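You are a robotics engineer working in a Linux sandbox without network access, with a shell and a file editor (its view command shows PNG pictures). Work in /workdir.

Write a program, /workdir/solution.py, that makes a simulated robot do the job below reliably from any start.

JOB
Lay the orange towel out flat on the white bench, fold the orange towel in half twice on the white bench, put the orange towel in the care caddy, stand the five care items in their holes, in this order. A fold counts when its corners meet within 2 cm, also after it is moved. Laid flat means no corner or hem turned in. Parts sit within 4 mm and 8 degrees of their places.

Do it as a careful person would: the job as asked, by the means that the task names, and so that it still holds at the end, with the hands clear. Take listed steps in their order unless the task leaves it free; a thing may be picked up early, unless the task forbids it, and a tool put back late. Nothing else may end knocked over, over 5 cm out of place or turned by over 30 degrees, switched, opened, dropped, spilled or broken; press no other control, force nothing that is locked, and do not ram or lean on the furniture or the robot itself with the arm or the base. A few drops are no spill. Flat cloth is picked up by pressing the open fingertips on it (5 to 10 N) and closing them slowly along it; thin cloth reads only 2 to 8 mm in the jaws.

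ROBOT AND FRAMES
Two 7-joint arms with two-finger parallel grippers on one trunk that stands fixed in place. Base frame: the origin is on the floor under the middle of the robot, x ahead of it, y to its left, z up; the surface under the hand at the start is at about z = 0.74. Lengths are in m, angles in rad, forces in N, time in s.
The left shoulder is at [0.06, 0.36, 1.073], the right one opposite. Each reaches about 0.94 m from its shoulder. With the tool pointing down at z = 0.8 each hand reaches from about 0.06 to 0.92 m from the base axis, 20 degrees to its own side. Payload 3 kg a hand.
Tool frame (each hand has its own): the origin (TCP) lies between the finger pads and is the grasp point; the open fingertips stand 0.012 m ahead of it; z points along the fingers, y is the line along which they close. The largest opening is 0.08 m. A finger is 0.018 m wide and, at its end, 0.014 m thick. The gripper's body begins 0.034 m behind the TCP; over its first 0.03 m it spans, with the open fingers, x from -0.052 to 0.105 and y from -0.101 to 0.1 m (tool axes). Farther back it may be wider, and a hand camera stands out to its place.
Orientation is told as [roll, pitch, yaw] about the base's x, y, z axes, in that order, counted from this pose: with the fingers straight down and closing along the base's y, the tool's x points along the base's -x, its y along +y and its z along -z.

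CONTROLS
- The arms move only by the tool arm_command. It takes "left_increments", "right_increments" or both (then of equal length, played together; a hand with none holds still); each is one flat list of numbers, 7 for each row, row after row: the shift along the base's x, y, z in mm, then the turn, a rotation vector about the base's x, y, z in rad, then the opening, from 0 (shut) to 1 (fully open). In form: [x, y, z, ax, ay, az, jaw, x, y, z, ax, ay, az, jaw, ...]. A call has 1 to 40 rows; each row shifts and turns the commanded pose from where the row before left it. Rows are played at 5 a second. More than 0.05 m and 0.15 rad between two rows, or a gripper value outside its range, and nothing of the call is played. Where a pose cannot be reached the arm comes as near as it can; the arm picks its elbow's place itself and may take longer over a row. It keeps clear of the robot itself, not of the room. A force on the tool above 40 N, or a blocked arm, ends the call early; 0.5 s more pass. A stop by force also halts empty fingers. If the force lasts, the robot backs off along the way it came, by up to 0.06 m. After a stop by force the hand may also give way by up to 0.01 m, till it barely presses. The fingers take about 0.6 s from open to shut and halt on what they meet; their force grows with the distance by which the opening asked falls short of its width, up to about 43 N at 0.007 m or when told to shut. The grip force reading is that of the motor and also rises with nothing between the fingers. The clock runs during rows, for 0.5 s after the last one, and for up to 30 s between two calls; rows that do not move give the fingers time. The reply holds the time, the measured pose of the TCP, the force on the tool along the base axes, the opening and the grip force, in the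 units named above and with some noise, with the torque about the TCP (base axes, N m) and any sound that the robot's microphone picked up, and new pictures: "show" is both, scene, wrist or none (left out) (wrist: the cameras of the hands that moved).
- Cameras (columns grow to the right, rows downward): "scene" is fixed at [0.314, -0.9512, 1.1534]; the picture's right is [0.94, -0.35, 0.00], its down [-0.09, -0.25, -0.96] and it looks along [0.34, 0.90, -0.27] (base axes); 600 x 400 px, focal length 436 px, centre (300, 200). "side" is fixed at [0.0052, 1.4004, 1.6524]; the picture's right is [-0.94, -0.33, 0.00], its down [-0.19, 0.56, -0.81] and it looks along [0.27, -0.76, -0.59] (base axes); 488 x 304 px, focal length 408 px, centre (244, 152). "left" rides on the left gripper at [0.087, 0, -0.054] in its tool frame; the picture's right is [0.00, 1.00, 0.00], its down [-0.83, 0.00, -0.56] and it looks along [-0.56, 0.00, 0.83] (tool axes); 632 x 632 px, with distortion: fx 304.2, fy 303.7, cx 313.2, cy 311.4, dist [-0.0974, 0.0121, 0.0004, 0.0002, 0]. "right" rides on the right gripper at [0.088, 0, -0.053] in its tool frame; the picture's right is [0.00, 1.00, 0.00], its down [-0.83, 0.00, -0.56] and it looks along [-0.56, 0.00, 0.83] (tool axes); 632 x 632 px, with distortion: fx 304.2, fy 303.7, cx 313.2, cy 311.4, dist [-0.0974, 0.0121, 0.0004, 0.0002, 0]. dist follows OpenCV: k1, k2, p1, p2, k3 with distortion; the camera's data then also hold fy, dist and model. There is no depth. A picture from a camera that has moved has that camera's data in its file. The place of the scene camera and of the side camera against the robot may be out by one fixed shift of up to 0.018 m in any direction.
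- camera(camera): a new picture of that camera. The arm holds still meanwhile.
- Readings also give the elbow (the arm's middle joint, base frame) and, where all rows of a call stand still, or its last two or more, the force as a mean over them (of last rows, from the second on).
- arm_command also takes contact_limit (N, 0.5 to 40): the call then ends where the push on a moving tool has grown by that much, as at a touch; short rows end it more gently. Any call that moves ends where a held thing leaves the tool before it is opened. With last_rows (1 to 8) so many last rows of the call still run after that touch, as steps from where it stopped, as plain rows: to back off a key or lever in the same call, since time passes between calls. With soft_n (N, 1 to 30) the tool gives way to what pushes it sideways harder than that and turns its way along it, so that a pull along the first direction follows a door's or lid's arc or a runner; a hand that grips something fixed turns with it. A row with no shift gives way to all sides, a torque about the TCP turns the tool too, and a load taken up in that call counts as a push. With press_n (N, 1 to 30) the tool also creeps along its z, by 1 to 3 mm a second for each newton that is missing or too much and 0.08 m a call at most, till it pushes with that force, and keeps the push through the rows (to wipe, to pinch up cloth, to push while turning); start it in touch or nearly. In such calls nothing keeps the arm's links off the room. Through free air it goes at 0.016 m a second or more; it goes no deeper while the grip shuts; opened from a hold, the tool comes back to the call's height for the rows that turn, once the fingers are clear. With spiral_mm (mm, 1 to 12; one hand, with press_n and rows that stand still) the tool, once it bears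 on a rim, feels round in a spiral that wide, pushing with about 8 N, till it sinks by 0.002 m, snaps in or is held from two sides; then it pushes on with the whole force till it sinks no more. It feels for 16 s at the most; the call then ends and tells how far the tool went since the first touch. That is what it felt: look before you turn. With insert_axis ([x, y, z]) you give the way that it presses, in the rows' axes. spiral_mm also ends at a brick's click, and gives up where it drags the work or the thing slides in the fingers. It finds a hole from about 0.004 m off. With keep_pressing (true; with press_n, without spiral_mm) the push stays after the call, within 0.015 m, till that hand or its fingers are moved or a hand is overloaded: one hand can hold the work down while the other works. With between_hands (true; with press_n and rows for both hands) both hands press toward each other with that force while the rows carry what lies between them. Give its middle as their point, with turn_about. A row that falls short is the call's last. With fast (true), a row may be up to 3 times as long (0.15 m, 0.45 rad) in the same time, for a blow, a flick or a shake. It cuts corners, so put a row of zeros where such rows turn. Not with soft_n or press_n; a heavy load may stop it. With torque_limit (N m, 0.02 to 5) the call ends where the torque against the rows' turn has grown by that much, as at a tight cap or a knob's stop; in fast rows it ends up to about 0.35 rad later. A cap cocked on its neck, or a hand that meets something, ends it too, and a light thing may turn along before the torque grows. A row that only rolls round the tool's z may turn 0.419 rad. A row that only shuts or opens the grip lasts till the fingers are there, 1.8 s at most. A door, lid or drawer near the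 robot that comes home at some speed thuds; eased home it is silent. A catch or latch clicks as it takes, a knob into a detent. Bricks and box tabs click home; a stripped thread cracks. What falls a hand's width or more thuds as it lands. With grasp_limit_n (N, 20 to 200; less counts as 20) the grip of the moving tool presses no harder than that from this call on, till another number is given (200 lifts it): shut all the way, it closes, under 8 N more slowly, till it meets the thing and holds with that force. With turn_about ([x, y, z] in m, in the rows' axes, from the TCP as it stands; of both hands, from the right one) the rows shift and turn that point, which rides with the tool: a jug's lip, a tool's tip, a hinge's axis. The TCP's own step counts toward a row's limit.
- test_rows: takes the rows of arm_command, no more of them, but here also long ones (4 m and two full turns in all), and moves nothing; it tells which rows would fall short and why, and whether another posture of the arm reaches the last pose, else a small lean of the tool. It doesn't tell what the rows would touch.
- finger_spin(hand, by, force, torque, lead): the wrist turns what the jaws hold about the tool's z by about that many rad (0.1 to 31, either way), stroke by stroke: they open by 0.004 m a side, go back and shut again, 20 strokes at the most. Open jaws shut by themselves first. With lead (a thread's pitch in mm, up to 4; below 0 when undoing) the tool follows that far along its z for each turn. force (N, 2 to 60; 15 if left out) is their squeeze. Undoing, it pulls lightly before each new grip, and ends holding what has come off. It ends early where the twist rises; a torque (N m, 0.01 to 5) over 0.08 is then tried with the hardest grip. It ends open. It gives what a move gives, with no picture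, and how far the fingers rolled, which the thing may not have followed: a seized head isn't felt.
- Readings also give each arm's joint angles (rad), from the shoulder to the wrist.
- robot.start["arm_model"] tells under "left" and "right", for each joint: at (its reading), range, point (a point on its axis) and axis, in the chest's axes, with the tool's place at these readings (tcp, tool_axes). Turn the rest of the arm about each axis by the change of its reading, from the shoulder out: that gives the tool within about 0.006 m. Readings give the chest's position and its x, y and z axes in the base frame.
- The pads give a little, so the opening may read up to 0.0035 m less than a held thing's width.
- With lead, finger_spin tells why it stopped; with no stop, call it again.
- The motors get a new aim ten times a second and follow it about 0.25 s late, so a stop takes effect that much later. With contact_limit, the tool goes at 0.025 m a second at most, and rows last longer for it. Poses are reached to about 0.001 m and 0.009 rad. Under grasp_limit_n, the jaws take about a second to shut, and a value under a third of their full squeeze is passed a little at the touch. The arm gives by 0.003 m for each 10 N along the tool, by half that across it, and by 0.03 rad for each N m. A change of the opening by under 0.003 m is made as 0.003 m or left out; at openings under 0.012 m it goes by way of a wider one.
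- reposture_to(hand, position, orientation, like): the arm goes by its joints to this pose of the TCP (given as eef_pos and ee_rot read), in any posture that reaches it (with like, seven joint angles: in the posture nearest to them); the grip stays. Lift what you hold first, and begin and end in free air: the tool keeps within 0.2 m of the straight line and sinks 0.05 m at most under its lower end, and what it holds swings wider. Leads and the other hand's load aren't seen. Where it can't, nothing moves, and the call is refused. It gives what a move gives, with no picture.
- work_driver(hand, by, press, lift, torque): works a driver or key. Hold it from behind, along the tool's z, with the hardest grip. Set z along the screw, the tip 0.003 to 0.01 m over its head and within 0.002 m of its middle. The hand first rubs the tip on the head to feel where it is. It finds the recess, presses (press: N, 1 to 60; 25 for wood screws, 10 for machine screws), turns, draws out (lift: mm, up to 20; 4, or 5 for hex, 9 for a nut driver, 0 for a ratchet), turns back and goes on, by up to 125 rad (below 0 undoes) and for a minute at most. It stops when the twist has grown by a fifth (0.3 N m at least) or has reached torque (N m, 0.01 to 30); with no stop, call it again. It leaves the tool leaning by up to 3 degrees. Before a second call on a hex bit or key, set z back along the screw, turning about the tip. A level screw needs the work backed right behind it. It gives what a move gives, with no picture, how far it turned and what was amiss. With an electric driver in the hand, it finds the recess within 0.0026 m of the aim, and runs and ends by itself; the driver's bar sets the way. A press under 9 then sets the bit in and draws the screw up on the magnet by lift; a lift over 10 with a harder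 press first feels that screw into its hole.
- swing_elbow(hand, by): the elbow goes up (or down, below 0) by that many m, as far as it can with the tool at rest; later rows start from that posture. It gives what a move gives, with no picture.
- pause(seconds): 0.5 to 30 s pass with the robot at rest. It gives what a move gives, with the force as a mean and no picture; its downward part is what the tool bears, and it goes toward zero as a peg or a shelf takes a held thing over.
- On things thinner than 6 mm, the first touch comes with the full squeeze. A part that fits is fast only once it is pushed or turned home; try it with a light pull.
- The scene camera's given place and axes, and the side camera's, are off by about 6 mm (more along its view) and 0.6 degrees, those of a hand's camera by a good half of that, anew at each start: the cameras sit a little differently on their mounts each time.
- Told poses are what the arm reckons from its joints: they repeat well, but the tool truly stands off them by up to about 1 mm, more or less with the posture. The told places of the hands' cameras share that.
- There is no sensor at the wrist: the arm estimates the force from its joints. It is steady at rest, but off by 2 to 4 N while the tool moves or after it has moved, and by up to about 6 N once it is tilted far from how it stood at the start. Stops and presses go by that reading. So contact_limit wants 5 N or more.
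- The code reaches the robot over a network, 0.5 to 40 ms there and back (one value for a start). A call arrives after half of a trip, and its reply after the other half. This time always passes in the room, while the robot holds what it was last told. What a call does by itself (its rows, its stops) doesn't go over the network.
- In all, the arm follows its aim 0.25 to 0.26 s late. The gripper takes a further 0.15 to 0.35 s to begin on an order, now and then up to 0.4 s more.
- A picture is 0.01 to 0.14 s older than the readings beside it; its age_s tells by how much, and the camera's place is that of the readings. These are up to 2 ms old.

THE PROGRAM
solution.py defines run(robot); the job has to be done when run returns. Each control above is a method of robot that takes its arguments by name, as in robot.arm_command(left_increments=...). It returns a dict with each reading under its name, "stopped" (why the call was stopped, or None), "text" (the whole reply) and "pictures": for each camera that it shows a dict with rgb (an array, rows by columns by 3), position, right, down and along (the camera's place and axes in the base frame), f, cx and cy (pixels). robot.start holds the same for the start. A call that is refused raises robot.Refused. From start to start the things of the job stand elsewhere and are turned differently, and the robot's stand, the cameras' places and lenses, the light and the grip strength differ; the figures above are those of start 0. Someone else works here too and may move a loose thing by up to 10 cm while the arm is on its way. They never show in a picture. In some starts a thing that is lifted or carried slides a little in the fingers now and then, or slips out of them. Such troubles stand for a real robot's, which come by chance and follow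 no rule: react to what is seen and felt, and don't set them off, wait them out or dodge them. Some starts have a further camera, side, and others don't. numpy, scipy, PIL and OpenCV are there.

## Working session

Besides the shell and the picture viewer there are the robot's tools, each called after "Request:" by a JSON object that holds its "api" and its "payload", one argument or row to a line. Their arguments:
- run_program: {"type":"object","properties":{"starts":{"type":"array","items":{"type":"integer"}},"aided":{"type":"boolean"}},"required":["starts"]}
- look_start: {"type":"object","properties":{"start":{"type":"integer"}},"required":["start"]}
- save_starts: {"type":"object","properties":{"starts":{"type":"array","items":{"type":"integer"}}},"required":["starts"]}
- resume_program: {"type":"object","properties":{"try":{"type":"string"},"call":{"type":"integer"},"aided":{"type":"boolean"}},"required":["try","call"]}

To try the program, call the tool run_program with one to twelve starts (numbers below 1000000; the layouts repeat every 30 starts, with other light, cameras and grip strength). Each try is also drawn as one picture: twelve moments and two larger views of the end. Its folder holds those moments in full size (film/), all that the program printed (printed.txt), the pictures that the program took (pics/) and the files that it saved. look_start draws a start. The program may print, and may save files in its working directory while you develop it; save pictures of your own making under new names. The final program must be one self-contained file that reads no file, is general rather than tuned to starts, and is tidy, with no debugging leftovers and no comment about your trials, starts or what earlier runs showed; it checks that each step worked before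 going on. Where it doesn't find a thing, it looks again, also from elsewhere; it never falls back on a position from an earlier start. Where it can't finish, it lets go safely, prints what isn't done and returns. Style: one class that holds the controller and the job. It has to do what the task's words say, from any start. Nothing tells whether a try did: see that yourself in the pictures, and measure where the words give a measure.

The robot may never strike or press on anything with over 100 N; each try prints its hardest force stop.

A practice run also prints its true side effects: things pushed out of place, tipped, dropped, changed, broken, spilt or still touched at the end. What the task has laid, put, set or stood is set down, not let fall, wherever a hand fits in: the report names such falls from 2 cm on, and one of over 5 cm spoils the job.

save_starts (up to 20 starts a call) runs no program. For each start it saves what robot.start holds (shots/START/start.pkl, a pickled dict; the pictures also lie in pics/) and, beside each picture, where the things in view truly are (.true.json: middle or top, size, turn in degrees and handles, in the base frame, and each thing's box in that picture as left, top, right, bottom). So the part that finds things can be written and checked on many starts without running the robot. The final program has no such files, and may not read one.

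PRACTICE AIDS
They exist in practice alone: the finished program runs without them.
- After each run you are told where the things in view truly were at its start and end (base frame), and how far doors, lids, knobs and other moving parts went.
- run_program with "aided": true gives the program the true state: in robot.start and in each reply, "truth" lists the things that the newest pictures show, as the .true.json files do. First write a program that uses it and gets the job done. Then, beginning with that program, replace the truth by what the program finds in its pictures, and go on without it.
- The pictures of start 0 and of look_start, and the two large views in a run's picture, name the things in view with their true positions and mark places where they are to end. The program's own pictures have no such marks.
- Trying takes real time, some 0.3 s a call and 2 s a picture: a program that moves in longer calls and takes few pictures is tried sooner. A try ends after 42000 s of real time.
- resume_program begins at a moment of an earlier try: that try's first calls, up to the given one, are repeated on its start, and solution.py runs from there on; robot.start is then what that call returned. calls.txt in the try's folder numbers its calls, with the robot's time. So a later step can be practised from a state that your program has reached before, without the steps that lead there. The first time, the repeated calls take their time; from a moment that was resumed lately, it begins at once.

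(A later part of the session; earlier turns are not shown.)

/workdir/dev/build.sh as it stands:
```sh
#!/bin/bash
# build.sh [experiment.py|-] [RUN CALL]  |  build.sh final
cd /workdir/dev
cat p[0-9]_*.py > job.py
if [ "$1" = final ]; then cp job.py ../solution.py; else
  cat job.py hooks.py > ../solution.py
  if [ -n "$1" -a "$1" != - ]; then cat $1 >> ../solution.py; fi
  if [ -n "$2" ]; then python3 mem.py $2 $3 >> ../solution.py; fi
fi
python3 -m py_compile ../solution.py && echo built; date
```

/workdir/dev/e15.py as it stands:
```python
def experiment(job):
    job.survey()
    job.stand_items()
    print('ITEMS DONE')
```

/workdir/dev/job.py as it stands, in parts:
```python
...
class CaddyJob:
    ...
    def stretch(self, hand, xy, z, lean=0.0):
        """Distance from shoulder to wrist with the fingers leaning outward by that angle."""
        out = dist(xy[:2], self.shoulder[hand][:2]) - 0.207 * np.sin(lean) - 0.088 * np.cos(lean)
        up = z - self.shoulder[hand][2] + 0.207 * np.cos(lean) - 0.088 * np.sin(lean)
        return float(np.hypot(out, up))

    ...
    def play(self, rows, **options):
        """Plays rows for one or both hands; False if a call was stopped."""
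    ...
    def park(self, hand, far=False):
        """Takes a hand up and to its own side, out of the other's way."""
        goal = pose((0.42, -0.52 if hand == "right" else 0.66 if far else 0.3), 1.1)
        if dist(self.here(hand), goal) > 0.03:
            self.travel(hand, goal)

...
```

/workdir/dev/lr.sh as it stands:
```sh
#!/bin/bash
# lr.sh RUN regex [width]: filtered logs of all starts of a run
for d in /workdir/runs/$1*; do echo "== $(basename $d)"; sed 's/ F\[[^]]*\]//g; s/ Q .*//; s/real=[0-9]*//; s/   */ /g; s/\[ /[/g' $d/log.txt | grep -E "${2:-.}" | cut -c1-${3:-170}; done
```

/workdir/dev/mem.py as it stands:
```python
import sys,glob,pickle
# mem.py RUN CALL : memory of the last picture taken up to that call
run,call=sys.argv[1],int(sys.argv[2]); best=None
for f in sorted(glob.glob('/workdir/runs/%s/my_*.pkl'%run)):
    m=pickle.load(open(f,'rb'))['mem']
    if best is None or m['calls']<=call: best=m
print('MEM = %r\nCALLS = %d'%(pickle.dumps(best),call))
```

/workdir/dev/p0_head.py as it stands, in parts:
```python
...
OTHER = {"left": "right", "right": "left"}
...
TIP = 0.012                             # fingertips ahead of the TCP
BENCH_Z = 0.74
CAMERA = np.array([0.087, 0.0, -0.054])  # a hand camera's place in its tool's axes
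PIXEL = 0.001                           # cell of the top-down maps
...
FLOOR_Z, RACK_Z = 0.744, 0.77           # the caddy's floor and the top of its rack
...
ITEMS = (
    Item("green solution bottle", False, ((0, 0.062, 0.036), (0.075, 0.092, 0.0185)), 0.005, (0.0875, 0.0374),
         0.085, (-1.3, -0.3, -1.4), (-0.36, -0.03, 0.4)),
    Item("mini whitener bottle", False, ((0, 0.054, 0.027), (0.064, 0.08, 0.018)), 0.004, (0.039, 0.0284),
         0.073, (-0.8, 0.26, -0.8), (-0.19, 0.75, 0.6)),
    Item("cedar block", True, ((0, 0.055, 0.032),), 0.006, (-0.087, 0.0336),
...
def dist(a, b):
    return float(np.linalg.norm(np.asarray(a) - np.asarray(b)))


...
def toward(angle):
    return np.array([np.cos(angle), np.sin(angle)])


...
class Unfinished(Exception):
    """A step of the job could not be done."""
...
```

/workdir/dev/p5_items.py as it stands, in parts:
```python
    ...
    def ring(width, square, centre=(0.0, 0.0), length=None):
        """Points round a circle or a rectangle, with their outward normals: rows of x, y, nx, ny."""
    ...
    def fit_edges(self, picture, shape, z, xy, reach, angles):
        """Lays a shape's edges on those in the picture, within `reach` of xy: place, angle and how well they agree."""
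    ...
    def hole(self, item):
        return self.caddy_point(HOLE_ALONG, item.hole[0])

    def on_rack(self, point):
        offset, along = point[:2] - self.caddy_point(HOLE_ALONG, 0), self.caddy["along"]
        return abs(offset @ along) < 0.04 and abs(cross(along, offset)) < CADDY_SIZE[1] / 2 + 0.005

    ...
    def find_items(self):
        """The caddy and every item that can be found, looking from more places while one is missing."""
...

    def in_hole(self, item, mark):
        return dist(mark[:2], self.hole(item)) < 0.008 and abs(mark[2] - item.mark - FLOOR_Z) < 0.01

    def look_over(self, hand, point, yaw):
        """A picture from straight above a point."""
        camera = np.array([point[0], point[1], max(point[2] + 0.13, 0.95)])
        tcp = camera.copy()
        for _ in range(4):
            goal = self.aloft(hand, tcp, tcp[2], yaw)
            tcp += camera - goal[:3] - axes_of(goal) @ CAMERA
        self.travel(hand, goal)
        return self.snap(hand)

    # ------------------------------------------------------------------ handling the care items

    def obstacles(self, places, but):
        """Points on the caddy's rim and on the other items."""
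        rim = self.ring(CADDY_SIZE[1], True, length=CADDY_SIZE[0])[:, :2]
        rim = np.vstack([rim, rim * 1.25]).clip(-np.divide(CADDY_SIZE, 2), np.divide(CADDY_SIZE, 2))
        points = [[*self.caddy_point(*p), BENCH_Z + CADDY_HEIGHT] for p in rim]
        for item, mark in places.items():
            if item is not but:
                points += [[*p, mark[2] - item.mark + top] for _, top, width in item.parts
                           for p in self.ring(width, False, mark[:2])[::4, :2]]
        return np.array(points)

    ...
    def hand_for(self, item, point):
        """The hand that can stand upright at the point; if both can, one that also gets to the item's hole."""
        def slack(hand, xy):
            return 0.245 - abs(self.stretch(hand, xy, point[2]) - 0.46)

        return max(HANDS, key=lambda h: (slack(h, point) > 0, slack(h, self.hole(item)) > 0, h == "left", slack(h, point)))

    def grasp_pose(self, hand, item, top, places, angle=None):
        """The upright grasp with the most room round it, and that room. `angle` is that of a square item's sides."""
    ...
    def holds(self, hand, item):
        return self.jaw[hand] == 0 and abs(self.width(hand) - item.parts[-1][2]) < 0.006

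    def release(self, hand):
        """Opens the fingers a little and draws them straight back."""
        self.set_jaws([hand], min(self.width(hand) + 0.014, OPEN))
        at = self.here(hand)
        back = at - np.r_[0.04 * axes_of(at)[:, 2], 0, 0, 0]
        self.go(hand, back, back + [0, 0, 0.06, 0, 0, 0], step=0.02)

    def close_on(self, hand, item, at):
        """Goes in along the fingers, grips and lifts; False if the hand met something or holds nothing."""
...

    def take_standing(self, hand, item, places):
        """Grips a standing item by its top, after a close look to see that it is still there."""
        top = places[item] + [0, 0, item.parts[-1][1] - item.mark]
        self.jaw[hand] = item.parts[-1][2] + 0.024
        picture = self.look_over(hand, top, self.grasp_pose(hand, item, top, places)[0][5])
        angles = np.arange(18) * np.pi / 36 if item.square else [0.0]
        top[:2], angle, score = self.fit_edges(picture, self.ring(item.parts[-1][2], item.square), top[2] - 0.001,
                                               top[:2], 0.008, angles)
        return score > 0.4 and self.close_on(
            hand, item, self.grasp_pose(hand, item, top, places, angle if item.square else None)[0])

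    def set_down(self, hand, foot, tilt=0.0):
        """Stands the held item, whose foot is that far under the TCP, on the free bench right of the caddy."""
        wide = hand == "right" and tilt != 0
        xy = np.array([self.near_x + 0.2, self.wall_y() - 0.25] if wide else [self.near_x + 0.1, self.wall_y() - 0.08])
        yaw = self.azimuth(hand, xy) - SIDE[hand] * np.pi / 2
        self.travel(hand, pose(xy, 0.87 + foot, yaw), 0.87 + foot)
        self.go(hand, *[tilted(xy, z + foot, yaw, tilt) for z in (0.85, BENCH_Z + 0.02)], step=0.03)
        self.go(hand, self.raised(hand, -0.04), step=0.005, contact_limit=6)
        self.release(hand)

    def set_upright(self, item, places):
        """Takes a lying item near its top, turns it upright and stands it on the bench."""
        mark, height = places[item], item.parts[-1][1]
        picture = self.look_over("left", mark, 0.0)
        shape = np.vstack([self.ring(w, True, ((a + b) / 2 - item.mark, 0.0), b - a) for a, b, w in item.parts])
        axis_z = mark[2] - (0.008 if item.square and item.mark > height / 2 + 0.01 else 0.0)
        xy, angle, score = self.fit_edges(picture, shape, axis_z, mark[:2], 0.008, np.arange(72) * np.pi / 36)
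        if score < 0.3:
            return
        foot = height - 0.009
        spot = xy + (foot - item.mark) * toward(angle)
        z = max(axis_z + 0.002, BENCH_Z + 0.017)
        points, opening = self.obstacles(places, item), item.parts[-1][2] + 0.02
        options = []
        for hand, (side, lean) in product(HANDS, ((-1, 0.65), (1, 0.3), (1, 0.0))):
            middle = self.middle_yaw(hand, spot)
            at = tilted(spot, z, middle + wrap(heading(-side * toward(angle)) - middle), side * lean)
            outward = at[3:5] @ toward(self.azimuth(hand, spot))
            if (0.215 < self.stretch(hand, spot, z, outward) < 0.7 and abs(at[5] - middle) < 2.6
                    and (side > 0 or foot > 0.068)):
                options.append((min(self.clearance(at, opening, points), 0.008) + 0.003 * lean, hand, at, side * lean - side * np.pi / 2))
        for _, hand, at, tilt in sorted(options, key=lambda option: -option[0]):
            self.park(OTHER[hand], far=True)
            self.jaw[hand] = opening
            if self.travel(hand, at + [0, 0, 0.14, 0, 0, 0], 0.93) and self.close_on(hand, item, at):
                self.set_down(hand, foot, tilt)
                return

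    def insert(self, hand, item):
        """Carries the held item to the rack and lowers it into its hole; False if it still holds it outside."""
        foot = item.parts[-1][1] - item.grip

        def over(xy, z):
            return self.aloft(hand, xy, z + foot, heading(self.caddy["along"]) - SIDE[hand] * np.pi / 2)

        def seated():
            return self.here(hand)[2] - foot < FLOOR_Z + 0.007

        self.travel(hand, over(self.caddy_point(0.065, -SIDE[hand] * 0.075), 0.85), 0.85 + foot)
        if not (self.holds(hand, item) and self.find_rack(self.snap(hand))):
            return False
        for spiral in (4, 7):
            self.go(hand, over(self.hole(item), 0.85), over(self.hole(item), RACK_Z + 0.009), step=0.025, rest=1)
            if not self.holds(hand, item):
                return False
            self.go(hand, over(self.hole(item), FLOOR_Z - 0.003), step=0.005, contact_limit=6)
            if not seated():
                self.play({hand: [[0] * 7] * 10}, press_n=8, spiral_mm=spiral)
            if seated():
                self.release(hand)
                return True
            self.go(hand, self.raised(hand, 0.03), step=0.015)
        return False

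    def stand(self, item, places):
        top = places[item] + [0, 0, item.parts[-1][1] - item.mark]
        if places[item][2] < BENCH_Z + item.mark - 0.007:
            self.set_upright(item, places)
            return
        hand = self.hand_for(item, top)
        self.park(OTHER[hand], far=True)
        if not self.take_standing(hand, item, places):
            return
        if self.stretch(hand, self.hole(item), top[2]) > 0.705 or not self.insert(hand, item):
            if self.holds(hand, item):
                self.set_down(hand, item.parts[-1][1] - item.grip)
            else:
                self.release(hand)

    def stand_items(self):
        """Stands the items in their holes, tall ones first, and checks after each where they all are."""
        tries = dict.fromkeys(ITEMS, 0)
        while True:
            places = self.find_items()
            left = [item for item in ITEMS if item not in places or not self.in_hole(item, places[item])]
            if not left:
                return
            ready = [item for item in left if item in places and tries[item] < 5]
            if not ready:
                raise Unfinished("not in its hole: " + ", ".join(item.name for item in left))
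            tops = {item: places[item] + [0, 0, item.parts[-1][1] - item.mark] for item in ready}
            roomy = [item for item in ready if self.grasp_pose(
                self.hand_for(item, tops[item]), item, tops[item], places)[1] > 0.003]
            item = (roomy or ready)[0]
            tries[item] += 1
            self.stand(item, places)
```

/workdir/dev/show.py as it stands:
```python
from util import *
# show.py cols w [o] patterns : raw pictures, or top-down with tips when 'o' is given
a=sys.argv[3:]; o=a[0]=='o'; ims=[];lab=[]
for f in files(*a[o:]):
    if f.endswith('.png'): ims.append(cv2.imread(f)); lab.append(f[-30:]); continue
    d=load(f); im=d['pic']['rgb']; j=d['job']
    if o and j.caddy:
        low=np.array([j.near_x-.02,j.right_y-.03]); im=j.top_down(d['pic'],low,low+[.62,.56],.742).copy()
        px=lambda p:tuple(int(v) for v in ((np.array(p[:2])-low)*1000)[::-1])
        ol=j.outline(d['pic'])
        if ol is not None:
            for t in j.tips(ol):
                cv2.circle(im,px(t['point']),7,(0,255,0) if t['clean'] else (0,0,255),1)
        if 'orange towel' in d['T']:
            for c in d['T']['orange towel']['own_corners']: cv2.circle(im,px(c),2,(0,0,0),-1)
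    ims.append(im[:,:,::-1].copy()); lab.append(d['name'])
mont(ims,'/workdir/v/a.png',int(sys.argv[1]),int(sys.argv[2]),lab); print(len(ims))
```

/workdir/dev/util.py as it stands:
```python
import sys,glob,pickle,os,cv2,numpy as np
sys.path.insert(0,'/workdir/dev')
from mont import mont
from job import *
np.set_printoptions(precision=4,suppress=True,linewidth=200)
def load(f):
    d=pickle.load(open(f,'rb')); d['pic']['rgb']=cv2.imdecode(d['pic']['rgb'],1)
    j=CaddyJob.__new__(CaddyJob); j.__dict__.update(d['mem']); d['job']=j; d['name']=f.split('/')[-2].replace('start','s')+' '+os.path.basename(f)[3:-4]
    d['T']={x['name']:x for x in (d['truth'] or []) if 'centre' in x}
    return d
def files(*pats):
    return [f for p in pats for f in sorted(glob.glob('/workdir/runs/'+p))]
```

```bash
cd /workdir/dev; python3 - <<'E'
s=open('p5_items.py').read()
a=s.index('    def in_hole(self'); b=s.index('    def look_over(')
s=s[:a]+'''    def in_hole(self, item, mark):
        return dist(mark[:2], self.hole(item)) < 0.015 and -0.02 < mark[2] - item.mark - FLOOR_Z < 0.011

    @staticmethod
    def top_of(item, mark):
        """The top of an item if it stands: on the bench, on the stock board or on something higher."""
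        foot = mark[2] - item.mark + 0.002
        return np.r_[mark[:2], (foot if foot > BOARD_Z + 0.007 else np.clip(foot, BENCH_Z, BOARD_Z)) + item.parts[-1][1]]

'''+s[b:]
a=s.index('    # ------------------------------------------------------------------ handling the care items')
s=s[:a]+'''    def look_at_item(self, hand, item, mark, yaw):
        """A close look: whether the item stands, the place of its top and its angle; None if it is not there."""
        top, (_, height, width) = self.top_of(item, mark), item.parts[-1]
        picture = self.look_over(hand, top, yaw)
        readings = []
        if mark[2] > BENCH_Z + item.mark - 0.018:
            angles = np.arange(18) * np.pi / 36 if item.square else [0.0]
            xy, angle, score = self.fit_edges(picture, self.ring(width, item.square), top[2] - 0.001, mark[:2], 0.011, angles)
            readings.append((score, True, np.r_[xy, top[2]], angle))
        if mark[2] < BENCH_Z + item.mark - 0.004 or self.on_rack(mark):
            patch = height / 2 if len(item.parts) == 1 else height - 0.007
            z = max(mark[2] + 0.002 - (width / 2 if item.square else 0.0), BENCH_Z + width / 2)
            shape = np.vstack([self.ring(w, True, ((a + b) / 2 - patch, 0.0), b - a) for a, b, w in item.parts])
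            xy, angle, score = self.fit_edges(picture, shape, z + (width / 2 if item.square else 0.0), mark[:2], 0.008,
                                              np.arange(72) * np.pi / 36)
            readings.append((score, False, np.r_[xy + (height - patch) * toward(angle), z], angle))
        score, *reading = max(readings, key=lambda one: one[0])
        return reading if score > 0.45 else None

'''+s[a:]
a=s.index('    def take_standing('); b=s.index('    def set_down(')
s=s[:a]+s[b:]
a=s.index('    def set_upright('); b=s.index('        points, opening = self.obstacles')
s=s[:a]+'''    def set_upright(self, item, top, angle, places):
        """Takes a lying item near its top, turns it upright and stands it on the bench."""
        foot = item.parts[-1][1] - 0.009
        spot, z = top[:2] - 0.009 * toward(angle), max(top[2] + 0.002, BENCH_Z + 0.017)
'''+s[b:]
s=s.replace('''            if not seated():
                self.play({hand: [[0] * 7] * 10}, press_n=8, spiral_mm=spiral)
''','''            for options in ({}, {"spiral_mm": spiral}):
                if not seated():
                    self.play({hand: [[0] * 7] * 10}, press_n=8, **options)
''').replace("FLOOR_Z + 0.007","FLOOR_Z + 0.009")
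a=s.index('    def stand(self')
s=s[:a]+'''    def stand(self, item, places):
        """One go at an item; True if it was felt to sink into its hole."""
        top = self.top_of(item, places[item])
        hand = self.hand_for(item, top)
        self.park(OTHER[hand], far=True)
        self.jaw[hand] = item.parts[-1][2] + 0.024
        reading = self.look_at_item(hand, item, places[item], self.grasp_pose(hand, item, top, places)[0][5])
        if reading is None:
            return False
        stands, top, angle = reading
        if not stands:
            self.set_upright(item, top, angle, places)
        elif self.close_on(hand, item, self.grasp_pose(hand, item, top, places, angle if item.square else None)[0]):
            if self.stretch(hand, self.hole(item), top[2]) < 0.705 and self.insert(hand, item):
                return True
            if self.holds(hand, item):
                self.set_down(hand, item.parts[-1][1] - item.grip)
            else:
                self.release(hand)
        return False

    def stand_items(self):
        """Stands the items in their holes and checks after each where they all are."""
        tries, seated = dict.fromkeys(ITEMS, 0), dict.fromkeys(ITEMS, False)
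        while True:
            places = self.find_items()
            left = [item for item in ITEMS if not (seated[item] and item in places and self.in_hole(item, places[item]))]
            if not left:
                return
            tops = {item: self.top_of(item, places[item]) for item in left if item in places and tries[item] < 6}
            if not tops:
                raise Unfinished("not in its hole: " + ", ".join(item.name for item in left))
            roomy = [item for item, top in tops.items()
                     if self.grasp_pose(self.hand_for(item, top), item, top, places)[1] > 0.003]
            item = (roomy or list(tops))[0]
            tries[item] += 1
            seated[item] = self.stand(item, places)

'''
s=s.replace('''                points += [[*p, mark[2] - item.mark + top] for _, top, width in item.parts
''','''                foot = min(self.top_of(item, mark)[2] - item.parts[-1][1], mark[2] - item.mark + 0.018)
                points += [[*p, foot + top] for _, top, width in item.parts
''')
open('p5_items.py','w').write(s)
s=open('p0_head.py').read()
s=s.replace("BENCH_Z = 0.74\n","BENCH_Z, BOARD_Z = 0.74, 0.748\n")
open('p0_head.py','w').write(s)
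E
./build.sh e15.py
```

```text
built
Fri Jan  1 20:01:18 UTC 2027
```

Request:
{"api": "run_program", "payload": {
  "starts": [100,113,140,173,214,232,262,305],
  "aided": true
}}

```text
start 100: the program ran to its end; ended at 179 s after 113 calls; force stops 0; side effects: none; picture: runs/032_start100/film.png
truly, at the start (base frame, m): orange towel middle [0.576, -0.363, 0.762], its own corners [[0.627, -0.463, 0.745], [0.567, -0.425, 0.741], [0.592, -0.228, 0.755], [0.555, -0.412, 0.761]], 23% lying open; white bench top [0.69, -0.021, 0.74], turned 90.0 degrees; care caddy top [0.465, -0.046, 0.744], turned 90.0 degrees; green solution bottle middle [0.542, 0.149, 0.794], turned -90.0 degrees; mini whitener bottle middle [0.335, 0.105, 0.788], turned 180.0 degrees; round dauber brush middle [0.602, 0.149, 0.79], turned -90.0 degrees; suede eraser middle [0.478, 0.149, 0.779], turned -90.0 degrees; cedar block middle [0.416, 0.149, 0.775], turned -90.0 degrees; stock board middle [0.48, 0.149, 0.744], turned -90.0 degrees; care caddy middle [0.495, -0.046, 0.758], turned -90.0 degrees; blue work shorts middle [0.912, 0.333, 0.768], its own corners (two of the hem, then the upper outer ends) [[0.957, 0.286, 0.741], [0.944, 0.395, 0.741], [0.962, 0.384, 0.764], [1.0, 0.332, 0.743]], the middle of its top edge [0.919, 0.423, 0.776], 24% lying open
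truly, at the end (base frame, m): orange towel middle [0.576, -0.363, 0.762], its own corners [[0.627, -0.463, 0.745], [0.567, -0.425, 0.741], [0.592, -0.228, 0.755], [0.555, -0.412, 0.761]], 23% lying open; white bench top [0.69, -0.021, 0.74], turned 90.0 degrees; care caddy top [0.465, -0.047, 0.744], turned 90.0 degrees; green solution bottle middle [0.62, 0.04, 0.79], turned -112.0 degrees; mini whitener bottle middle [0.62, -0.008, 0.784], turned -180.0 degrees; round dauber brush middle [0.62, -0.047, 0.786], turned -112.0 degrees; suede eraser middle [0.62, -0.088, 0.775], turned -90.0 degrees; cedar block middle [0.622, -0.136, 0.771], turned -180.0 degrees; stock board middle [0.48, 0.149, 0.744], turned -90.0 degrees; folded grey shorts middle [0.486, 0.379, 0.764], turned -89.0 degrees; folded black shorts middle [0.478, 0.376, 0.748], turned -91.0 degrees
ITEMS DONE

start 113: the program ran to its end; ended at 228 s after 145 calls; force stops 0; side effects: none; picture: runs/032_start113/film.png
truly, at the start (base frame, m): orange towel middle [0.526, -0.205, 0.76], its own corners [[0.529, -0.319, 0.755], [0.493, -0.255, 0.741], [0.629, -0.158, 0.741], [0.497, -0.185, 0.742]], 20% lying open; white bench top [0.69, 0.129, 0.74], turned 90.0 degrees; care caddy top [0.465, 0.104, 0.744], turned 90.0 degrees; green solution bottle middle [0.542, 0.299, 0.794], turned -90.0 degrees; mini whitener bottle middle [0.34, 0.31, 0.788], turned 91.0 degrees; round dauber brush middle [0.602, 0.299, 0.79], turned -90.0 degrees; suede eraser middle [0.478, 0.299, 0.779], turned -90.0 degrees; cedar block middle [0.395, 0.302, 0.775], turned -62.0 degrees; stock board middle [0.48, 0.299, 0.744], turned -90.0 degrees; care caddy middle [0.495, 0.104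, 0.758], turned -90.0 degrees; folded grey shorts middle [0.486, 0.529, 0.764], turned -89.0 degrees; folded black shorts middle [0.478, 0.526, 0.748], turned -91.0 degrees
truly, at the end (base frame, m): orange towel middle [0.526, -0.205, 0.76], its own corners [[0.529, -0.319, 0.755], [0.493, -0.255, 0.741], [0.629, -0.158, 0.741], [0.497, -0.185, 0.742]], 20% lying open; white bench top [0.69, 0.129, 0.74], turned 90.0 degrees; care caddy top [0.464, 0.104, 0.744], turned 90.0 degrees; green solution bottle middle [0.618, 0.191, 0.79], turned -136.0 degrees; mini whitener bottle middle [0.618, 0.142, 0.784], turned 67.0 degrees; round dauber brush middle [0.619, 0.103, 0.787], turned -135.0 degrees; suede eraser middle [0.618, 0.063, 0.775], turned -90.0 degrees; cedar block middle [0.62, 0.014, 0.771], turned -90.0 degrees; stock board middle [0.48, 0.299, 0.744], turned -90.0 degrees; folded grey shorts middle [0.486, 0.529, 0.764], turned -89.0 degrees; folded black shorts middle [0.478, 0.526, 0.748], turned -91.0 degrees
ITEMS DONE

start 140: the program ran to its end; ended at 353 s after 203 calls; force stops 0; side effects: none; picture: runs/032_start140/film.png
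truly, at the start (base frame, m): orange towel middle [0.641, -0.362, 0.764], its own corners [[0.681, -0.466, 0.746], [0.619, -0.394, 0.741], [0.705, -0.286, 0.763], [0.61, -0.406, 0.741]], 19% lying open; white bench top [0.74, 0.029, 0.74], turned 90.0 degrees; care caddy top [0.515, 0.004, 0.744], turned 90.0 degrees; green solution bottle middle [0.592, 0.199, 0.794], turned -90.0 degrees; mini whitener bottle middle [0.406, 0.199, 0.788], turned -90.0 degrees; round dauber brush middle [0.652, 0.199, 0.79], turned -90.0 degrees; suede eraser middle [0.528, 0.199, 0.779], turned -90.0 degrees; cedar block middle [0.466, 0.199, 0.775], turned -90.0 degrees; stock board middle [0.53, 0.199, 0.744], turned -90.0 degrees; care caddy middle [0.545, 0.004, 0.758], turned -90.0 degrees; folded grey shorts middle [0.536, 0.429, 0.764], turned -89.0 degrees; folded black shorts middle [0.528, 0.426, 0.748], turned -91.0 degrees
truly, at the end (base frame, m): orange towel middle [0.641, -0.362, 0.764], its own corners [[0.681, -0.466, 0.746], [0.619, -0.394, 0.741], [0.705, -0.286, 0.763], [0.61, -0.406, 0.741]], 19% lying open; white bench top [0.74, 0.029, 0.74], turned 90.0 degrees; care caddy top [0.515, 0.004, 0.744], turned 90.0 degrees; green solution bottle middle [0.671, 0.091, 0.79], turned -134.0 degrees; mini whitener bottle middle [0.671, 0.042, 0.784], turned -135.0 degrees; round dauber brush middle [0.417, -0.209, 0.75], turned 127.0 degrees; suede eraser middle [0.669, -0.037, 0.775], turned -90.0 degrees; cedar block middle [0.671, -0.085, 0.771], turned 180.0 degrees; stock board middle [0.53, 0.199, 0.744], turned -90.0 degrees; folded grey shorts middle [0.536, 0.429, 0.764], turned -89.0 degrees; folded black shorts middle [0.528, 0.426, 0.748], turned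 -91.0 degrees
<run_path>.Unfinished: not in its hole: round dauber brush

start 173: the program ran to its end; ended at 200 s after 130 calls; force stops 0; side effects: none; picture: runs/032_start173/film.png
truly, at the start (base frame, m): orange towel middle [0.526, -0.205, 0.76], its own corners [[0.529, -0.319, 0.755], [0.493, -0.255, 0.741], [0.629, -0.158, 0.741], [0.497, -0.185, 0.742]], 20% lying open; white bench top [0.69, 0.129, 0.74], turned 90.0 degrees; care caddy top [0.465, 0.104, 0.744], turned 90.0 degrees; green solution bottle middle [0.542, 0.299, 0.794], turned -90.0 degrees; mini whitener bottle middle [0.34, 0.31, 0.788], turned 91.0 degrees; round dauber brush middle [0.602, 0.299, 0.79], turned -90.0 degrees; suede eraser middle [0.478, 0.299, 0.779], turned -90.0 degrees; cedar block middle [0.395, 0.302, 0.775], turned -62.0 degrees; stock board middle [0.48, 0.299, 0.744], turned -90.0 degrees; care caddy middle [0.495, 0.104, 0.758], turned -90.0 degrees; folded grey shorts middle [0.486, 0.529, 0.764], turned -89.0 degrees; folded black shorts middle [0.478, 0.526, 0.748], turned -91.0 degrees
truly, at the end (base frame, m): orange towel middle [0.526, -0.205, 0.76], its own corners [[0.529, -0.319, 0.755], [0.493, -0.255, 0.741], [0.629, -0.158, 0.741], [0.497, -0.185, 0.742]], 20% lying open; white bench top [0.69, 0.129, 0.74], turned 90.0 degrees; care caddy top [0.465, 0.104, 0.744], turned 90.0 degrees; green solution bottle middle [0.619, 0.192, 0.79], turned -135.0 degrees; mini whitener bottle middle [0.619, 0.143, 0.784], turned 46.0 degrees; round dauber brush middle [0.619, 0.103, 0.787], turned -135.0 degrees; suede eraser middle [0.618, 0.064, 0.775], turned 180.0 degrees; cedar block middle [0.619, 0.014, 0.771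], turned -90.0 degrees; stock board middle [0.48, 0.299, 0.744], turned -90.0 degrees; folded grey shorts middle [0.486, 0.529, 0.764], turned -89.0 degrees; folded black shorts middle [0.478, 0.526, 0.748], turned -91.0 degrees
ITEMS DONE

start 214: the program ran to its end; ended at 322 s after 205 calls; force stops 0; side effects: none; picture: runs/032_start214/film.png
truly, at the start (base frame, m): orange towel middle [0.442, -0.175, 0.763], its own corners [[0.517, -0.247, 0.748], [0.443, -0.202, 0.741], [0.473, -0.061, 0.757], [0.424, -0.243, 0.744]], 17% lying open; white bench top [0.64, 0.179, 0.74], turned 90.0 degrees; care caddy top [0.415, 0.154, 0.744], turned 90.0 degrees; green solution bottle middle [0.492, 0.349, 0.794], turned -90.0 degrees; mini whitener bottle middle [0.283, 0.355, 0.788], turned 175.0 degrees; round dauber brush middle [0.552, 0.349, 0.79], turned -90.0 degrees; suede eraser middle [0.428, 0.349, 0.779], turned -90.0 degrees; cedar block middle [0.366, 0.349, 0.775], turned -90.0 degrees; stock board middle [0.43, 0.349, 0.744], turned -90.0 degrees; care caddy middle [0.445, 0.154, 0.758], turned -90.0 degrees; folded grey shorts middle [0.436, 0.579, 0.764], turned -89.0 degrees; folded black shorts middle [0.428, 0.576, 0.748], turned -91.0 degrees
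truly, at the end (base frame, m): orange towel middle [0.442, -0.175, 0.763], its own corners [[0.517, -0.247, 0.748], [0.443, -0.202, 0.741], [0.473, -0.061, 0.757], [0.424, -0.243, 0.744]], 17% lying open; white bench top [0.64, 0.179, 0.74], turned 90.0 degrees; care caddy top [0.415, 0.154, 0.744], turned 90.0 degrees; green solution bottle middle [0.569, 0.243, 0.79], turned -135.0 degrees; mini whitener bottle middle [0.569, 0.193, 0.784], turned 153.0 degrees; round dauber brush middle [0.516, 0.14, 0.787], turned -125.0 degrees; suede eraser middle [0.571, 0.113, 0.775], turned -90.0 degrees; cedar block middle [0.57, 0.065, 0.771], turned -180.0 degrees; stock board middle [0.43, 0.349, 0.744], turned -90.0 degrees; folded grey shorts middle [0.436, 0.579, 0.764], turned -89.0 degrees; folded black shorts middle [0.428, 0.576, 0.748], turned -91.0 degrees
<run_path>.Unfinished: not in its hole: round dauber brush

start 232: the program ran to its end; ended at 159 s after 109 calls; force stops 0; side effects: none; picture: runs/032_start232/film.png
truly, at the start (base frame, m): orange towel middle [0.566, -0.249, 0.761], its own corners [[0.637, -0.334, 0.748], [0.563, -0.308, 0.741], [0.583, -0.108, 0.741], [0.554, -0.281, 0.741]], 19% lying open; white bench top [0.69, 0.129, 0.74], turned 90.0 degrees; care caddy top [0.465, 0.104, 0.744], turned 90.0 degrees; green solution bottle middle [0.542, 0.299, 0.794], turned -90.0 degrees; mini whitener bottle middle [0.356, 0.299, 0.788], turned -90.0 degrees; round dauber brush middle [0.602, 0.299, 0.79], turned -90.0 degrees; suede eraser middle [0.478, 0.299, 0.779], turned -90.0 degrees; cedar block middle [0.416, 0.299, 0.775], turned -90.0 degrees; stock board middle [0.48, 0.299, 0.744], turned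 -90.0 degrees; care caddy middle [0.495, 0.104, 0.758], turned -90.0 degrees; folded grey shorts middle [0.486, 0.529, 0.764], turned -89.0 degrees; folded black shorts middle [0.478, 0.526, 0.748], turned -91.0 degrees; blue work shorts middle [0.912, 0.483, 0.768], its own corners (two of the hem, then the upper outer ends) [[0.957, 0.436, 0.741], [0.944, 0.545, 0.741], [0.962, 0.534, 0.764], [0.999, 0.482, 0.743]], the middle of its top edge [0.918, 0.573, 0.776], 24% lying open
truly, at the end (base frame, m): orange towel middle [0.566, -0.249, 0.761], its own corners [[0.637, -0.334, 0.748], [0.563, -0.308, 0.741], [0.583, -0.108, 0.741], [0.554, -0.281, 0.741]], 19% lying open; white bench top [0.69, 0.129, 0.74], turned 90.0 degrees; care caddy top [0.465, 0.104, 0.744], turned 90.0 degrees; green solution bottle middle [0.62, 0.191, 0.79], turned -135.0 degrees; mini whitener bottle middle [0.621, 0.142, 0.784], turned -113.0 degrees; round dauber brush middle [0.621, 0.104, 0.787], turned -136.0 degrees; suede eraser middle [0.619, 0.063, 0.775], turned -90.0 degrees; cedar block middle [0.62, 0.015, 0.771], turned -180.0 degrees; stock board middle [0.48, 0.299, 0.744], turned -90.0 degrees; folded grey shorts middle [0.486, 0.529, 0.764], turned -89.0 degrees; folded black shorts middle [0.478, 0.526, 0.748], turned -91.0 degrees
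ITEMS DONE

start 262: the program ran to its end; ended at 170 s after 111 calls; force stops 0; side effects: none; picture: runs/032_start262/film.png
truly, at the start (base frame, m): orange towel middle [0.566, -0.249, 0.761], its own corners [[0.637, -0.334, 0.748], [0.563, -0.308, 0.741], [0.583, -0.108, 0.741], [0.554, -0.281, 0.741]], 19% lying open; white bench top [0.69, 0.129, 0.74], turned 90.0 degrees; care caddy top [0.465, 0.104, 0.744], turned 90.0 degrees; green solution bottle middle [0.542, 0.299, 0.794], turned -90.0 degrees; mini whitener bottle middle [0.356, 0.299, 0.788], turned -90.0 degrees; round dauber brush middle [0.602, 0.299, 0.79], turned -90.0 degrees; suede eraser middle [0.478, 0.299, 0.779], turned -90.0 degrees; cedar block middle [0.416, 0.299, 0.775], turned -90.0 degrees; stock board middle [0.48, 0.299, 0.744], turned -90.0 degrees; care caddy middle [0.495, 0.104, 0.758], turned -90.0 degrees; folded grey shorts middle [0.486, 0.529, 0.764], turned -89.0 degrees; folded black shorts middle [0.478, 0.526, 0.748], turned -91.0 degrees
truly, at the end (base frame, m): orange towel middle [0.566, -0.249, 0.761], its own corners [[0.637, -0.334, 0.748], [0.563, -0.308, 0.741], [0.583, -0.108, 0.741], [0.554, -0.281, 0.741]], 19% lying open; white bench top [0.69, 0.129, 0.74], turned 90.0 degrees; care caddy top [0.464, 0.104, 0.744], turned 90.0 degrees; green solution bottle middle [0.618, 0.191, 0.79], turned -135.0 degrees; mini whitener bottle middle [0.618, 0.143, 0.784], turned -113.0 degrees; round dauber brush middle [0.619, 0.103, 0.787], turned -135.0 degrees; suede eraser middle [0.618, 0.065, 0.775], turned -90.0 degrees; cedar block middle [0.619, 0.014, 0.771], turned 180.0 degrees; stock board middle [0.48, 0.299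, 0.744], turned -90.0 degrees; folded grey shorts middle [0.486, 0.529, 0.764], turned -89.0 degrees; folded black shorts middle [0.478, 0.526, 0.748], turned -91.0 degrees
ITEMS DONE

start 305: the program ran to its end; ended at 180 s after 113 calls; force stops 0; side effects: none; picture: runs/032_start305/film.png
truly, at the start (base frame, m): orange towel middle [0.523, -0.303, 0.763], its own corners [[0.546, -0.403, 0.749], [0.486, -0.352, 0.741], [0.599, -0.171, 0.761], [0.484, -0.339, 0.741]], 24% lying open; white bench top [0.64, 0.079, 0.74], turned 90.0 degrees; care caddy top [0.415, 0.054, 0.744], turned 90.0 degrees; green solution bottle middle [0.492, 0.249, 0.794], turned -90.0 degrees; mini whitener bottle middle [0.285, 0.225, 0.788], turned 162.0 degrees; round dauber brush middle [0.552, 0.249, 0.79], turned -90.0 degrees; suede eraser middle [0.414, 0.258, 0.779], turned -70.0 degrees; cedar block middle [0.366, 0.249, 0.775], turned -90.0 degrees; care caddy middle [0.445, 0.054, 0.758], turned -90.0 degrees; stock board middle [0.43, 0.249, 0.744], turned -90.0 degrees; blue work shorts middle [0.862, 0.433, 0.768], its own corners (two of the hem, then the upper outer ends) [[0.907, 0.386, 0.741], [0.894, 0.494, 0.741], [0.912, 0.484, 0.764], [0.949, 0.432, 0.743]], the middle of its top edge [0.869, 0.523, 0.776], 24% lying open; folded grey shorts middle [0.436, 0.479, 0.764], turned -89.0 degrees; folded black shorts middle [0.428, 0.476, 0.748], turned -91.0 degrees
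truly, at the end (base frame, m): orange towel middle [0.523, -0.303, 0.763], its own corners [[0.546, -0.403, 0.749], [0.486, -0.352, 0.741], [0.599, -0.171, 0.761], [0.484, -0.339, 0.741]], 24% lying open; white bench top [0.64, 0.079, 0.74], turned 90.0 degrees; care caddy top [0.415, 0.054, 0.744], turned 90.0 degrees; green solution bottle middle [0.571, 0.142, 0.79], turned -135.0 degrees; mini whitener bottle middle [0.57, 0.092, 0.784], turned 139.0 degrees; round dauber brush middle [0.569, 0.054, 0.787], turned -113.0 degrees; suede eraser middle [0.571, 0.015, 0.775], turned -90.0 degrees; cedar block middle [0.569, -0.034, 0.771], turned -180.0 degrees; stock board middle [0.43, 0.249, 0.744], turned -90.0 degrees; folded grey shorts middle [0.436, 0.479, 0.764], turned -89.0 degrees; folded black shorts middle [0.428, 0.476, 0.748], turned -91.0 degrees
ITEMS DONE
```

```bash
cd /workdir/dev; ./lr.sh 032_start[12][14][04] "ERRS|fit_edges|TEXT|stand |set_|close_on|insert " 135 | sed 's/the commanded pose.*//; s/CADDY.*//; s/the force on the tool changed.*/contact/' | grep -v "^> close_on\|^> insert" | awk '/^==/{p=0;print} /> stand round/{p=1} p' | head -120
```

```text
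== 032_start140
> stand round 
< fit_edges ([0.652 0.198], 0.0000, 0.8693)
 TEXT ['stopped in row 3 (left hand): the held thing left the tool; 
< close_on False t=163 #102 
< stand False t=163 #102 
< fit_edges ([0.667 0.005], 0.0000, 0.6081)
ERRS gree[0 0 -6] mini[0 1 -3] ceda[-1 2 -2] sued[-1 1 -3] roun[0 1 -3] 
> stand round 
< fit_edges ([0.654 0.198], 0.0000, 0.8732)
< close_on True t=181 #114 
 PIC 34 #116 left insert ([[0.681, -0.466, 0.746], [0.619, -0.394, 0.741], [0.705, -0.286, 0.763], [0.61, -0.406, 0.741]], 0.19)
< fit_edges ([0.67 0.003], 0.0040, 0.5568)
 TEXT ["stopped in row 5 (left hand): contact
 TEXT ['the left tool went since the first touch: [-0.0006, -0.0036, -0.0022]']
 TEXT ["stopped in row 5 (left hand): contact
 TEXT ['the left tool went since the first touch: [0.0023, -0.0053, -0.0047]']
< insert False t=231 #126 
> set_down left 0.0710 
 TEXT ["stopped in row 9 (left hand): contact
< set_down None t=240 #131 
< stand False t=240 #131 
< fit_edges ([0.669 0.005], -0.0080, 0.6034)
ERRS gree[0 1 -2] mini[2 1 -6] ceda[0 0 -4] sued[0 1 -2] roun[216 162 2] 
> stand round 
< fit_edges ([0.644 -0.054], 0.0000, 0.4687)
< fit_edges ([0.642 -0.038], 1.8675, 0.4069)
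< close_on False t=263 #144 
< stand False t=263 #144 
< fit_edges ([0.668 0.004], -0.0080, 0.6061)
ERRS gree[-1 1 -5] mini[0 1 -2] ceda[-1 0 -5] sued[0 -1 -6] roun[216 162 2] 
> stand round 
< fit_edges ([0.644 -0.04 ], 0.0000, 0.4739)
< fit_edges ([0.634 -0.039], 2.2689, 0.3829)
< close_on False t=282 #157 
< stand False t=282 #157 
< fit_edges ([0.669 0.005], 0.0000, 0.6025)
ERRS gree[-1 1 -4] mini[1 1 -2] ceda[1 -1 -8] sued[0 1 -5] roun[253 227 3] 
> stand round 
< fit_edges ([0.67 0.006], 0.0000, 0.3991)
< fit_edges ([0.673 0.02 ], 1.5533, 0.4910)
> set_upright round [0.673 0.027 0.818] 1.5533 
< close_on False t=304 #171 
< close_on False t=313 #177 
< set_upright None t=313 #177 
< stand False t=313 #177 
< fit_edges ([0.668 0.004], 0.0000, 0.5931)
ERRS gree[0 1 -1] mini[0 1 -3] ceda[0 -1 -7] sued[-1 1 -3] roun[252 227 5] 
> stand round 
< fit_edges ([0.67 0.009], 0.0000, 0.3798)
< fit_edges ([0.674 0.021], 1.5184, 0.4800)
> set_upright round [0.674 0.028 0.82 ] 1.5184 
< close_on False t=337 #191 
< close_on False t=346 #197 
< set_upright None t=346 #197 
< stand False t=346 #197 
< fit_edges ([0.668 0.005], 0.0000, 0.6014)
ERRS gree[-1 1 0] mini[-1 2 -1] ceda[-1 1 -4] sued[1 -1 -6] roun[253 227 3] 
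== 032_start214
> stand round 
< fit_edges ([0.552 0.35 ], 0.0000, 0.8774)
< close_on True t=169 #103 
 TEXT ['heard: thud', 'stopped in row 9 (left hand): the held thing left the tool; 
< insert False t=172 #104 
< stand False t=174 #106 
< fit_edges ([0.566 0.156], 0.0080, 0.6132)
ERRS gree[-2 2 -2] mini[-2 2 0] ceda[-1 0 -5] sued[0 1 -3] roun[17 -35 -2] 
> stand round 
< fit_edges ([0.545 0.1 ], 0.0000, 0.4883)
< fit_edges ([0.528 0.114], 4.7124, 0.4739)
< close_on False t=196 #119 
< stand False t=196 #119 
< fit_edges ([0.566 0.156], 0.0080, 0.6018)
ERRS gree[-1 1 -1] mini[0 0 -5] ceda[-1 0 -5] sued[-2 3 0] roun[53 32 -2] 
> stand round 
< fit_edges ([0.571 0.162], 0.0000, 0.4396)
< fit_edges ([0.573 0.176], 1.6057, 0.4785)
> set_upright round [0.572 0.183 0.823] 1.6057 
< close_on False t=218 #133 
< close_on False t=227 #139 
< set_upright None t=227 #139 
< stand False t=227 #139 
< fit_edges ([0.567 0.156], 0.0080, 0.6089)
ERRS gree[0 1 -5] mini[0 1 -4] ceda[0 1 -5] sued[-1 2 -2] roun[54 31 -7] 
> stand round 
< fit_edges ([0.572 0.161], 0.0000, 0.4432)
< fit_edges ([0.573 0.173], 1.6057, 0.5146)
> set_upright round [0.572 0.18 0.818] 1.6057 
< close_on False t=247 #153 
< close_on False t=256 #159 
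< set_upright None t=256 #159 
< stand False t=256 #159 
< fit_edges ([0.566 0.156], 0.0080, 0.6061)
ERRS gree[-1 1 -1] mini[-1 2 -1] ceda[-2 4 -1] sued[-1 3 -2] roun[53 31 -3] 
> stand round 
< fit_edges ([0.572 0.161], 0.0000, 0.4087)
< fit_edges ([0.572 0.176], 1.5882, 0.4769)
> set_upright round [0.572 0.183 0.822] 1.5882 
< close_on False t=276 #173 
< close_on False t=284 #179 
< set_upright None t=284 #179 
< stand False t=284 #179 
< fit_edges ([0.566 0.156], 0.0080, 0.6099)
ERRS gree[0 1 -3] mini[-1 2 -2] ceda[-1 0 -5] sued[-2 2 -3] roun[53 30 -7] 
> stand round 
< fit_edges ([0.57 0.161], 0.0000, 0.3947)
< fit_edges ([0.572 0.173], 1.5708, 0.5071)
> set_upright round [0.572 0.18 0.818] 1.5708 
< close_on False t=306 #193 
< close_on False t=314 #199 
< set_upright None t=314 #199 
< stand False t=314 #199 
< fit_edges ([0.566 0.156], 0.0080, 0.6024)
ERRS gree[-2 2 1] mini[-1 1 -4] ceda[-1 0 -6] sued[-1 1 -3] roun[18 -36 -4] 
```

```bash
cd /workdir/dev; ./lr.sh 032_start1[17]3 "TEXT|stand |set_|close_on F|insert F" 135 | sed 's/the commanded pose.*//; s/CADDY.*//; s/the force on the tool changed.*/contact/' | grep -v "^> close_on\|^> insert\|PIC\|contact"; grep -B12 -A3 "held thing left" ../runs/032_start140/log.txt | sed 's/ Q .*//' | grep -v PIC| cut -c1-150 | tail -12; grep -A14 "PIC 34" ../runs/032_start140/log.txt | sed 's/ Q .*//' | cut -c1-150; ls ../runs/032_start214/*.pkl | sed -n '27,33p' | sed 's/.*\///' | tr '\n' ' '
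python3 show.py 4 400 '032_start140/my_03[4-7]*' '032_start214/my_0[23][901]*' | tail -1
```

```text
== 032_start113
> stand green 
 TEXT ['stopped in row 3 (left hand): the held thing left the tool; 
< close_on False t=37 #27 
< stand False t=37 #27 
> stand green 
< stand True t=64 #45 
> stand mini 
 TEXT ['stopped in row 3 (right hand): the held thing left the tool; 
< close_on False t=88 #60 
< stand False t=88 #60 
> stand mini 
< stand True t=123 #80 
> stand cedar 
 TEXT ['the left tool went since the first touch: [-0.0004, -0.0022, -0.0231]', 'stopped in row 10 (left hand): it sank and bears again
< stand True t=162 #101 
> stand suede 
 TEXT ['the left tool went since the first touch: [-0.0002, -0.0004, -0.0235]', 'stopped in row 10 (left hand): it sank and bears again
< stand True t=193 #121 
> stand round 
< stand True t=221 #139 
== 032_start173
> stand green 
< stand True t=44 #31 
> stand mini 
 TEXT ['right hand out of reach, approached as far as the arm can: row 22 (row 22: the arm would meet the other arm; short by 0.015 m a
< stand True t=77 #50 
> stand cedar 
 TEXT ['the left tool went since the first touch: [-0.0007, -0.0007, -0.0234]', 'stopped in row 10 (left hand): it sank and bears again
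< stand True t=114 #71 
> stand suede 
 TEXT ['heard: thud']
 TEXT ['stopped in row 1 (left hand): the held thing left the tool; 
< insert False t=134 #86 
< stand False t=137 #88 
> stand suede 
< stand True t=167 #106 
> stand round 
< stand True t=194 #124 
> stand round 
      #95 t=153.5 l[ 0.685  0.12   0.909  0.003 -0.002 -1.176] F[-0.3, -0.4, 1.9] w0.0410 g0 
< fit_edges ([0.652 0.198], 0.0000, 0.8693)
> close_on left round [ 0.652  0.198  0.819  0.     0.    -1.178] 
      #97 t=155.2 l[ 0.652  0.198  0.848 -0.006 -0.003 -1.176] F[0.2, 1.8, 0.1] w0.0410 g0 
      #98 t=156.9 l[ 0.652  0.197  0.819 -0.001  0.003 -1.176] F[-1.2, 0.8, 1.7] w0.0410 g0 {'contact_limit': 8}
      #99 t=158.3 l[ 0.652  0.197  0.819 -0.001  0.003 -1.176] F[-1.3, 0.8, 1.9] w0.0199 g30 
      #100 t=159.5 l[ 0.652  0.197  0.854 -0.001  0.003 -1.176] F[0.1, 1.4, -0.8] w0.0000 g17 
      TEXT ['stopped in row 3 (left hand): the held thing left the tool; the commanded pose is now the measured one']
      #101 t=160.9 l[ 0.652  0.197  0.854 -0.001  0.003 -1.176] F[0.2, 1.5, -0.9] w0.0140 g0 
      #102 t=162.8 l[ 0.652  0.197  0.954 -0.001  0.003 -1.176] F[-1.5, 1.9, -1.2] w0.0140 g0 
< close_on False t=163 #102 real=194
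   PIC 34 #116 left insert ([[0.681, -0.466, 0.746], [0.619, -0.394, 0.741], [0.705, -0.286, 0.763], [0.61, -0.406, 0.741]], 0.19)
< fit_edges ([0.67  0.003], 0.0040, 0.5568)
      #117 t=185.4 l[ 0.669  0.003  0.849  0.002  0.    -1.569] F[-0.1, -0.1, 1.0] w0.0199 g30 
      #118 t=187.0 l[ 0.669  0.002  0.837  0.     0.    -1.569] F[-0.5, 0.3, 0.7] w0.0199 g30 {'contact_limit': 6}
      TEXT ["stopped in row 5 (left hand): the force on the tool changed by as much as was asked; the commanded pose now lies on the row's line, as fa
      #119 t=189.5 l[ 0.67   0.002  0.837  0.     0.004 -1.571] F[0.1, 0.3, 7.5] w0.0199 g30 {'press_n': 8}
      #120 t=206.2 l[ 0.669 -0.002  0.835  0.     0.003 -1.575] F[-1.0, 2.4, 9.3] w0.0199 g30 {'press_n': 8, 'spiral_mm': 4}
      TEXT ['the left tool went since the first touch: [-0.0006, -0.0036, -0.0022]']
      #121 t=207.4 l[ 0.669 -0.002  0.86  -0.003  0.002 -1.572] F[0.0, 0.1, -0.6] w0.0199 g30 
      #122 t=209.3 l[ 0.669  0.003  0.85  -0.002  0.002 -1.572] F[0.4, 0.8, 0.5] w0.0199 g30 
      #123 t=210.9 l[ 0.67   0.003  0.835 -0.003  0.003 -1.572] F[1.1, 1.7, 1.4] w0.0203 g30 {'contact_limit': 6}
      TEXT ["stopped in row 5 (left hand): the force on the tool changed by as much as was asked; the commanded pose now lies on the row's line, as fa
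      #124 t=213.4 l[ 0.67   0.002  0.835  0.     0.002 -1.572] F[0.5, 1.0, 7.7] w0.0199 g30 {'press_n': 8}
      #125 t=230.2 l[ 0.673 -0.003  0.83   0.009  0.    -1.555] F[1.9, 0.8, 8.6] w0.0199 g30 {'press_n': 8, 'spiral_mm': 7}
      TEXT ['the left tool went since the first touch: [0.0023, -0.0053, -0.0047]']
my_027_l_find_items.pkl my_028_l_find_items.pkl my_029_l_look_at_item.pkl my_030_l_find_items.pkl my_031_l_find_items.pkl my_032_l_find_items.pkl my_033_l_look_at_item.pkl 10
```

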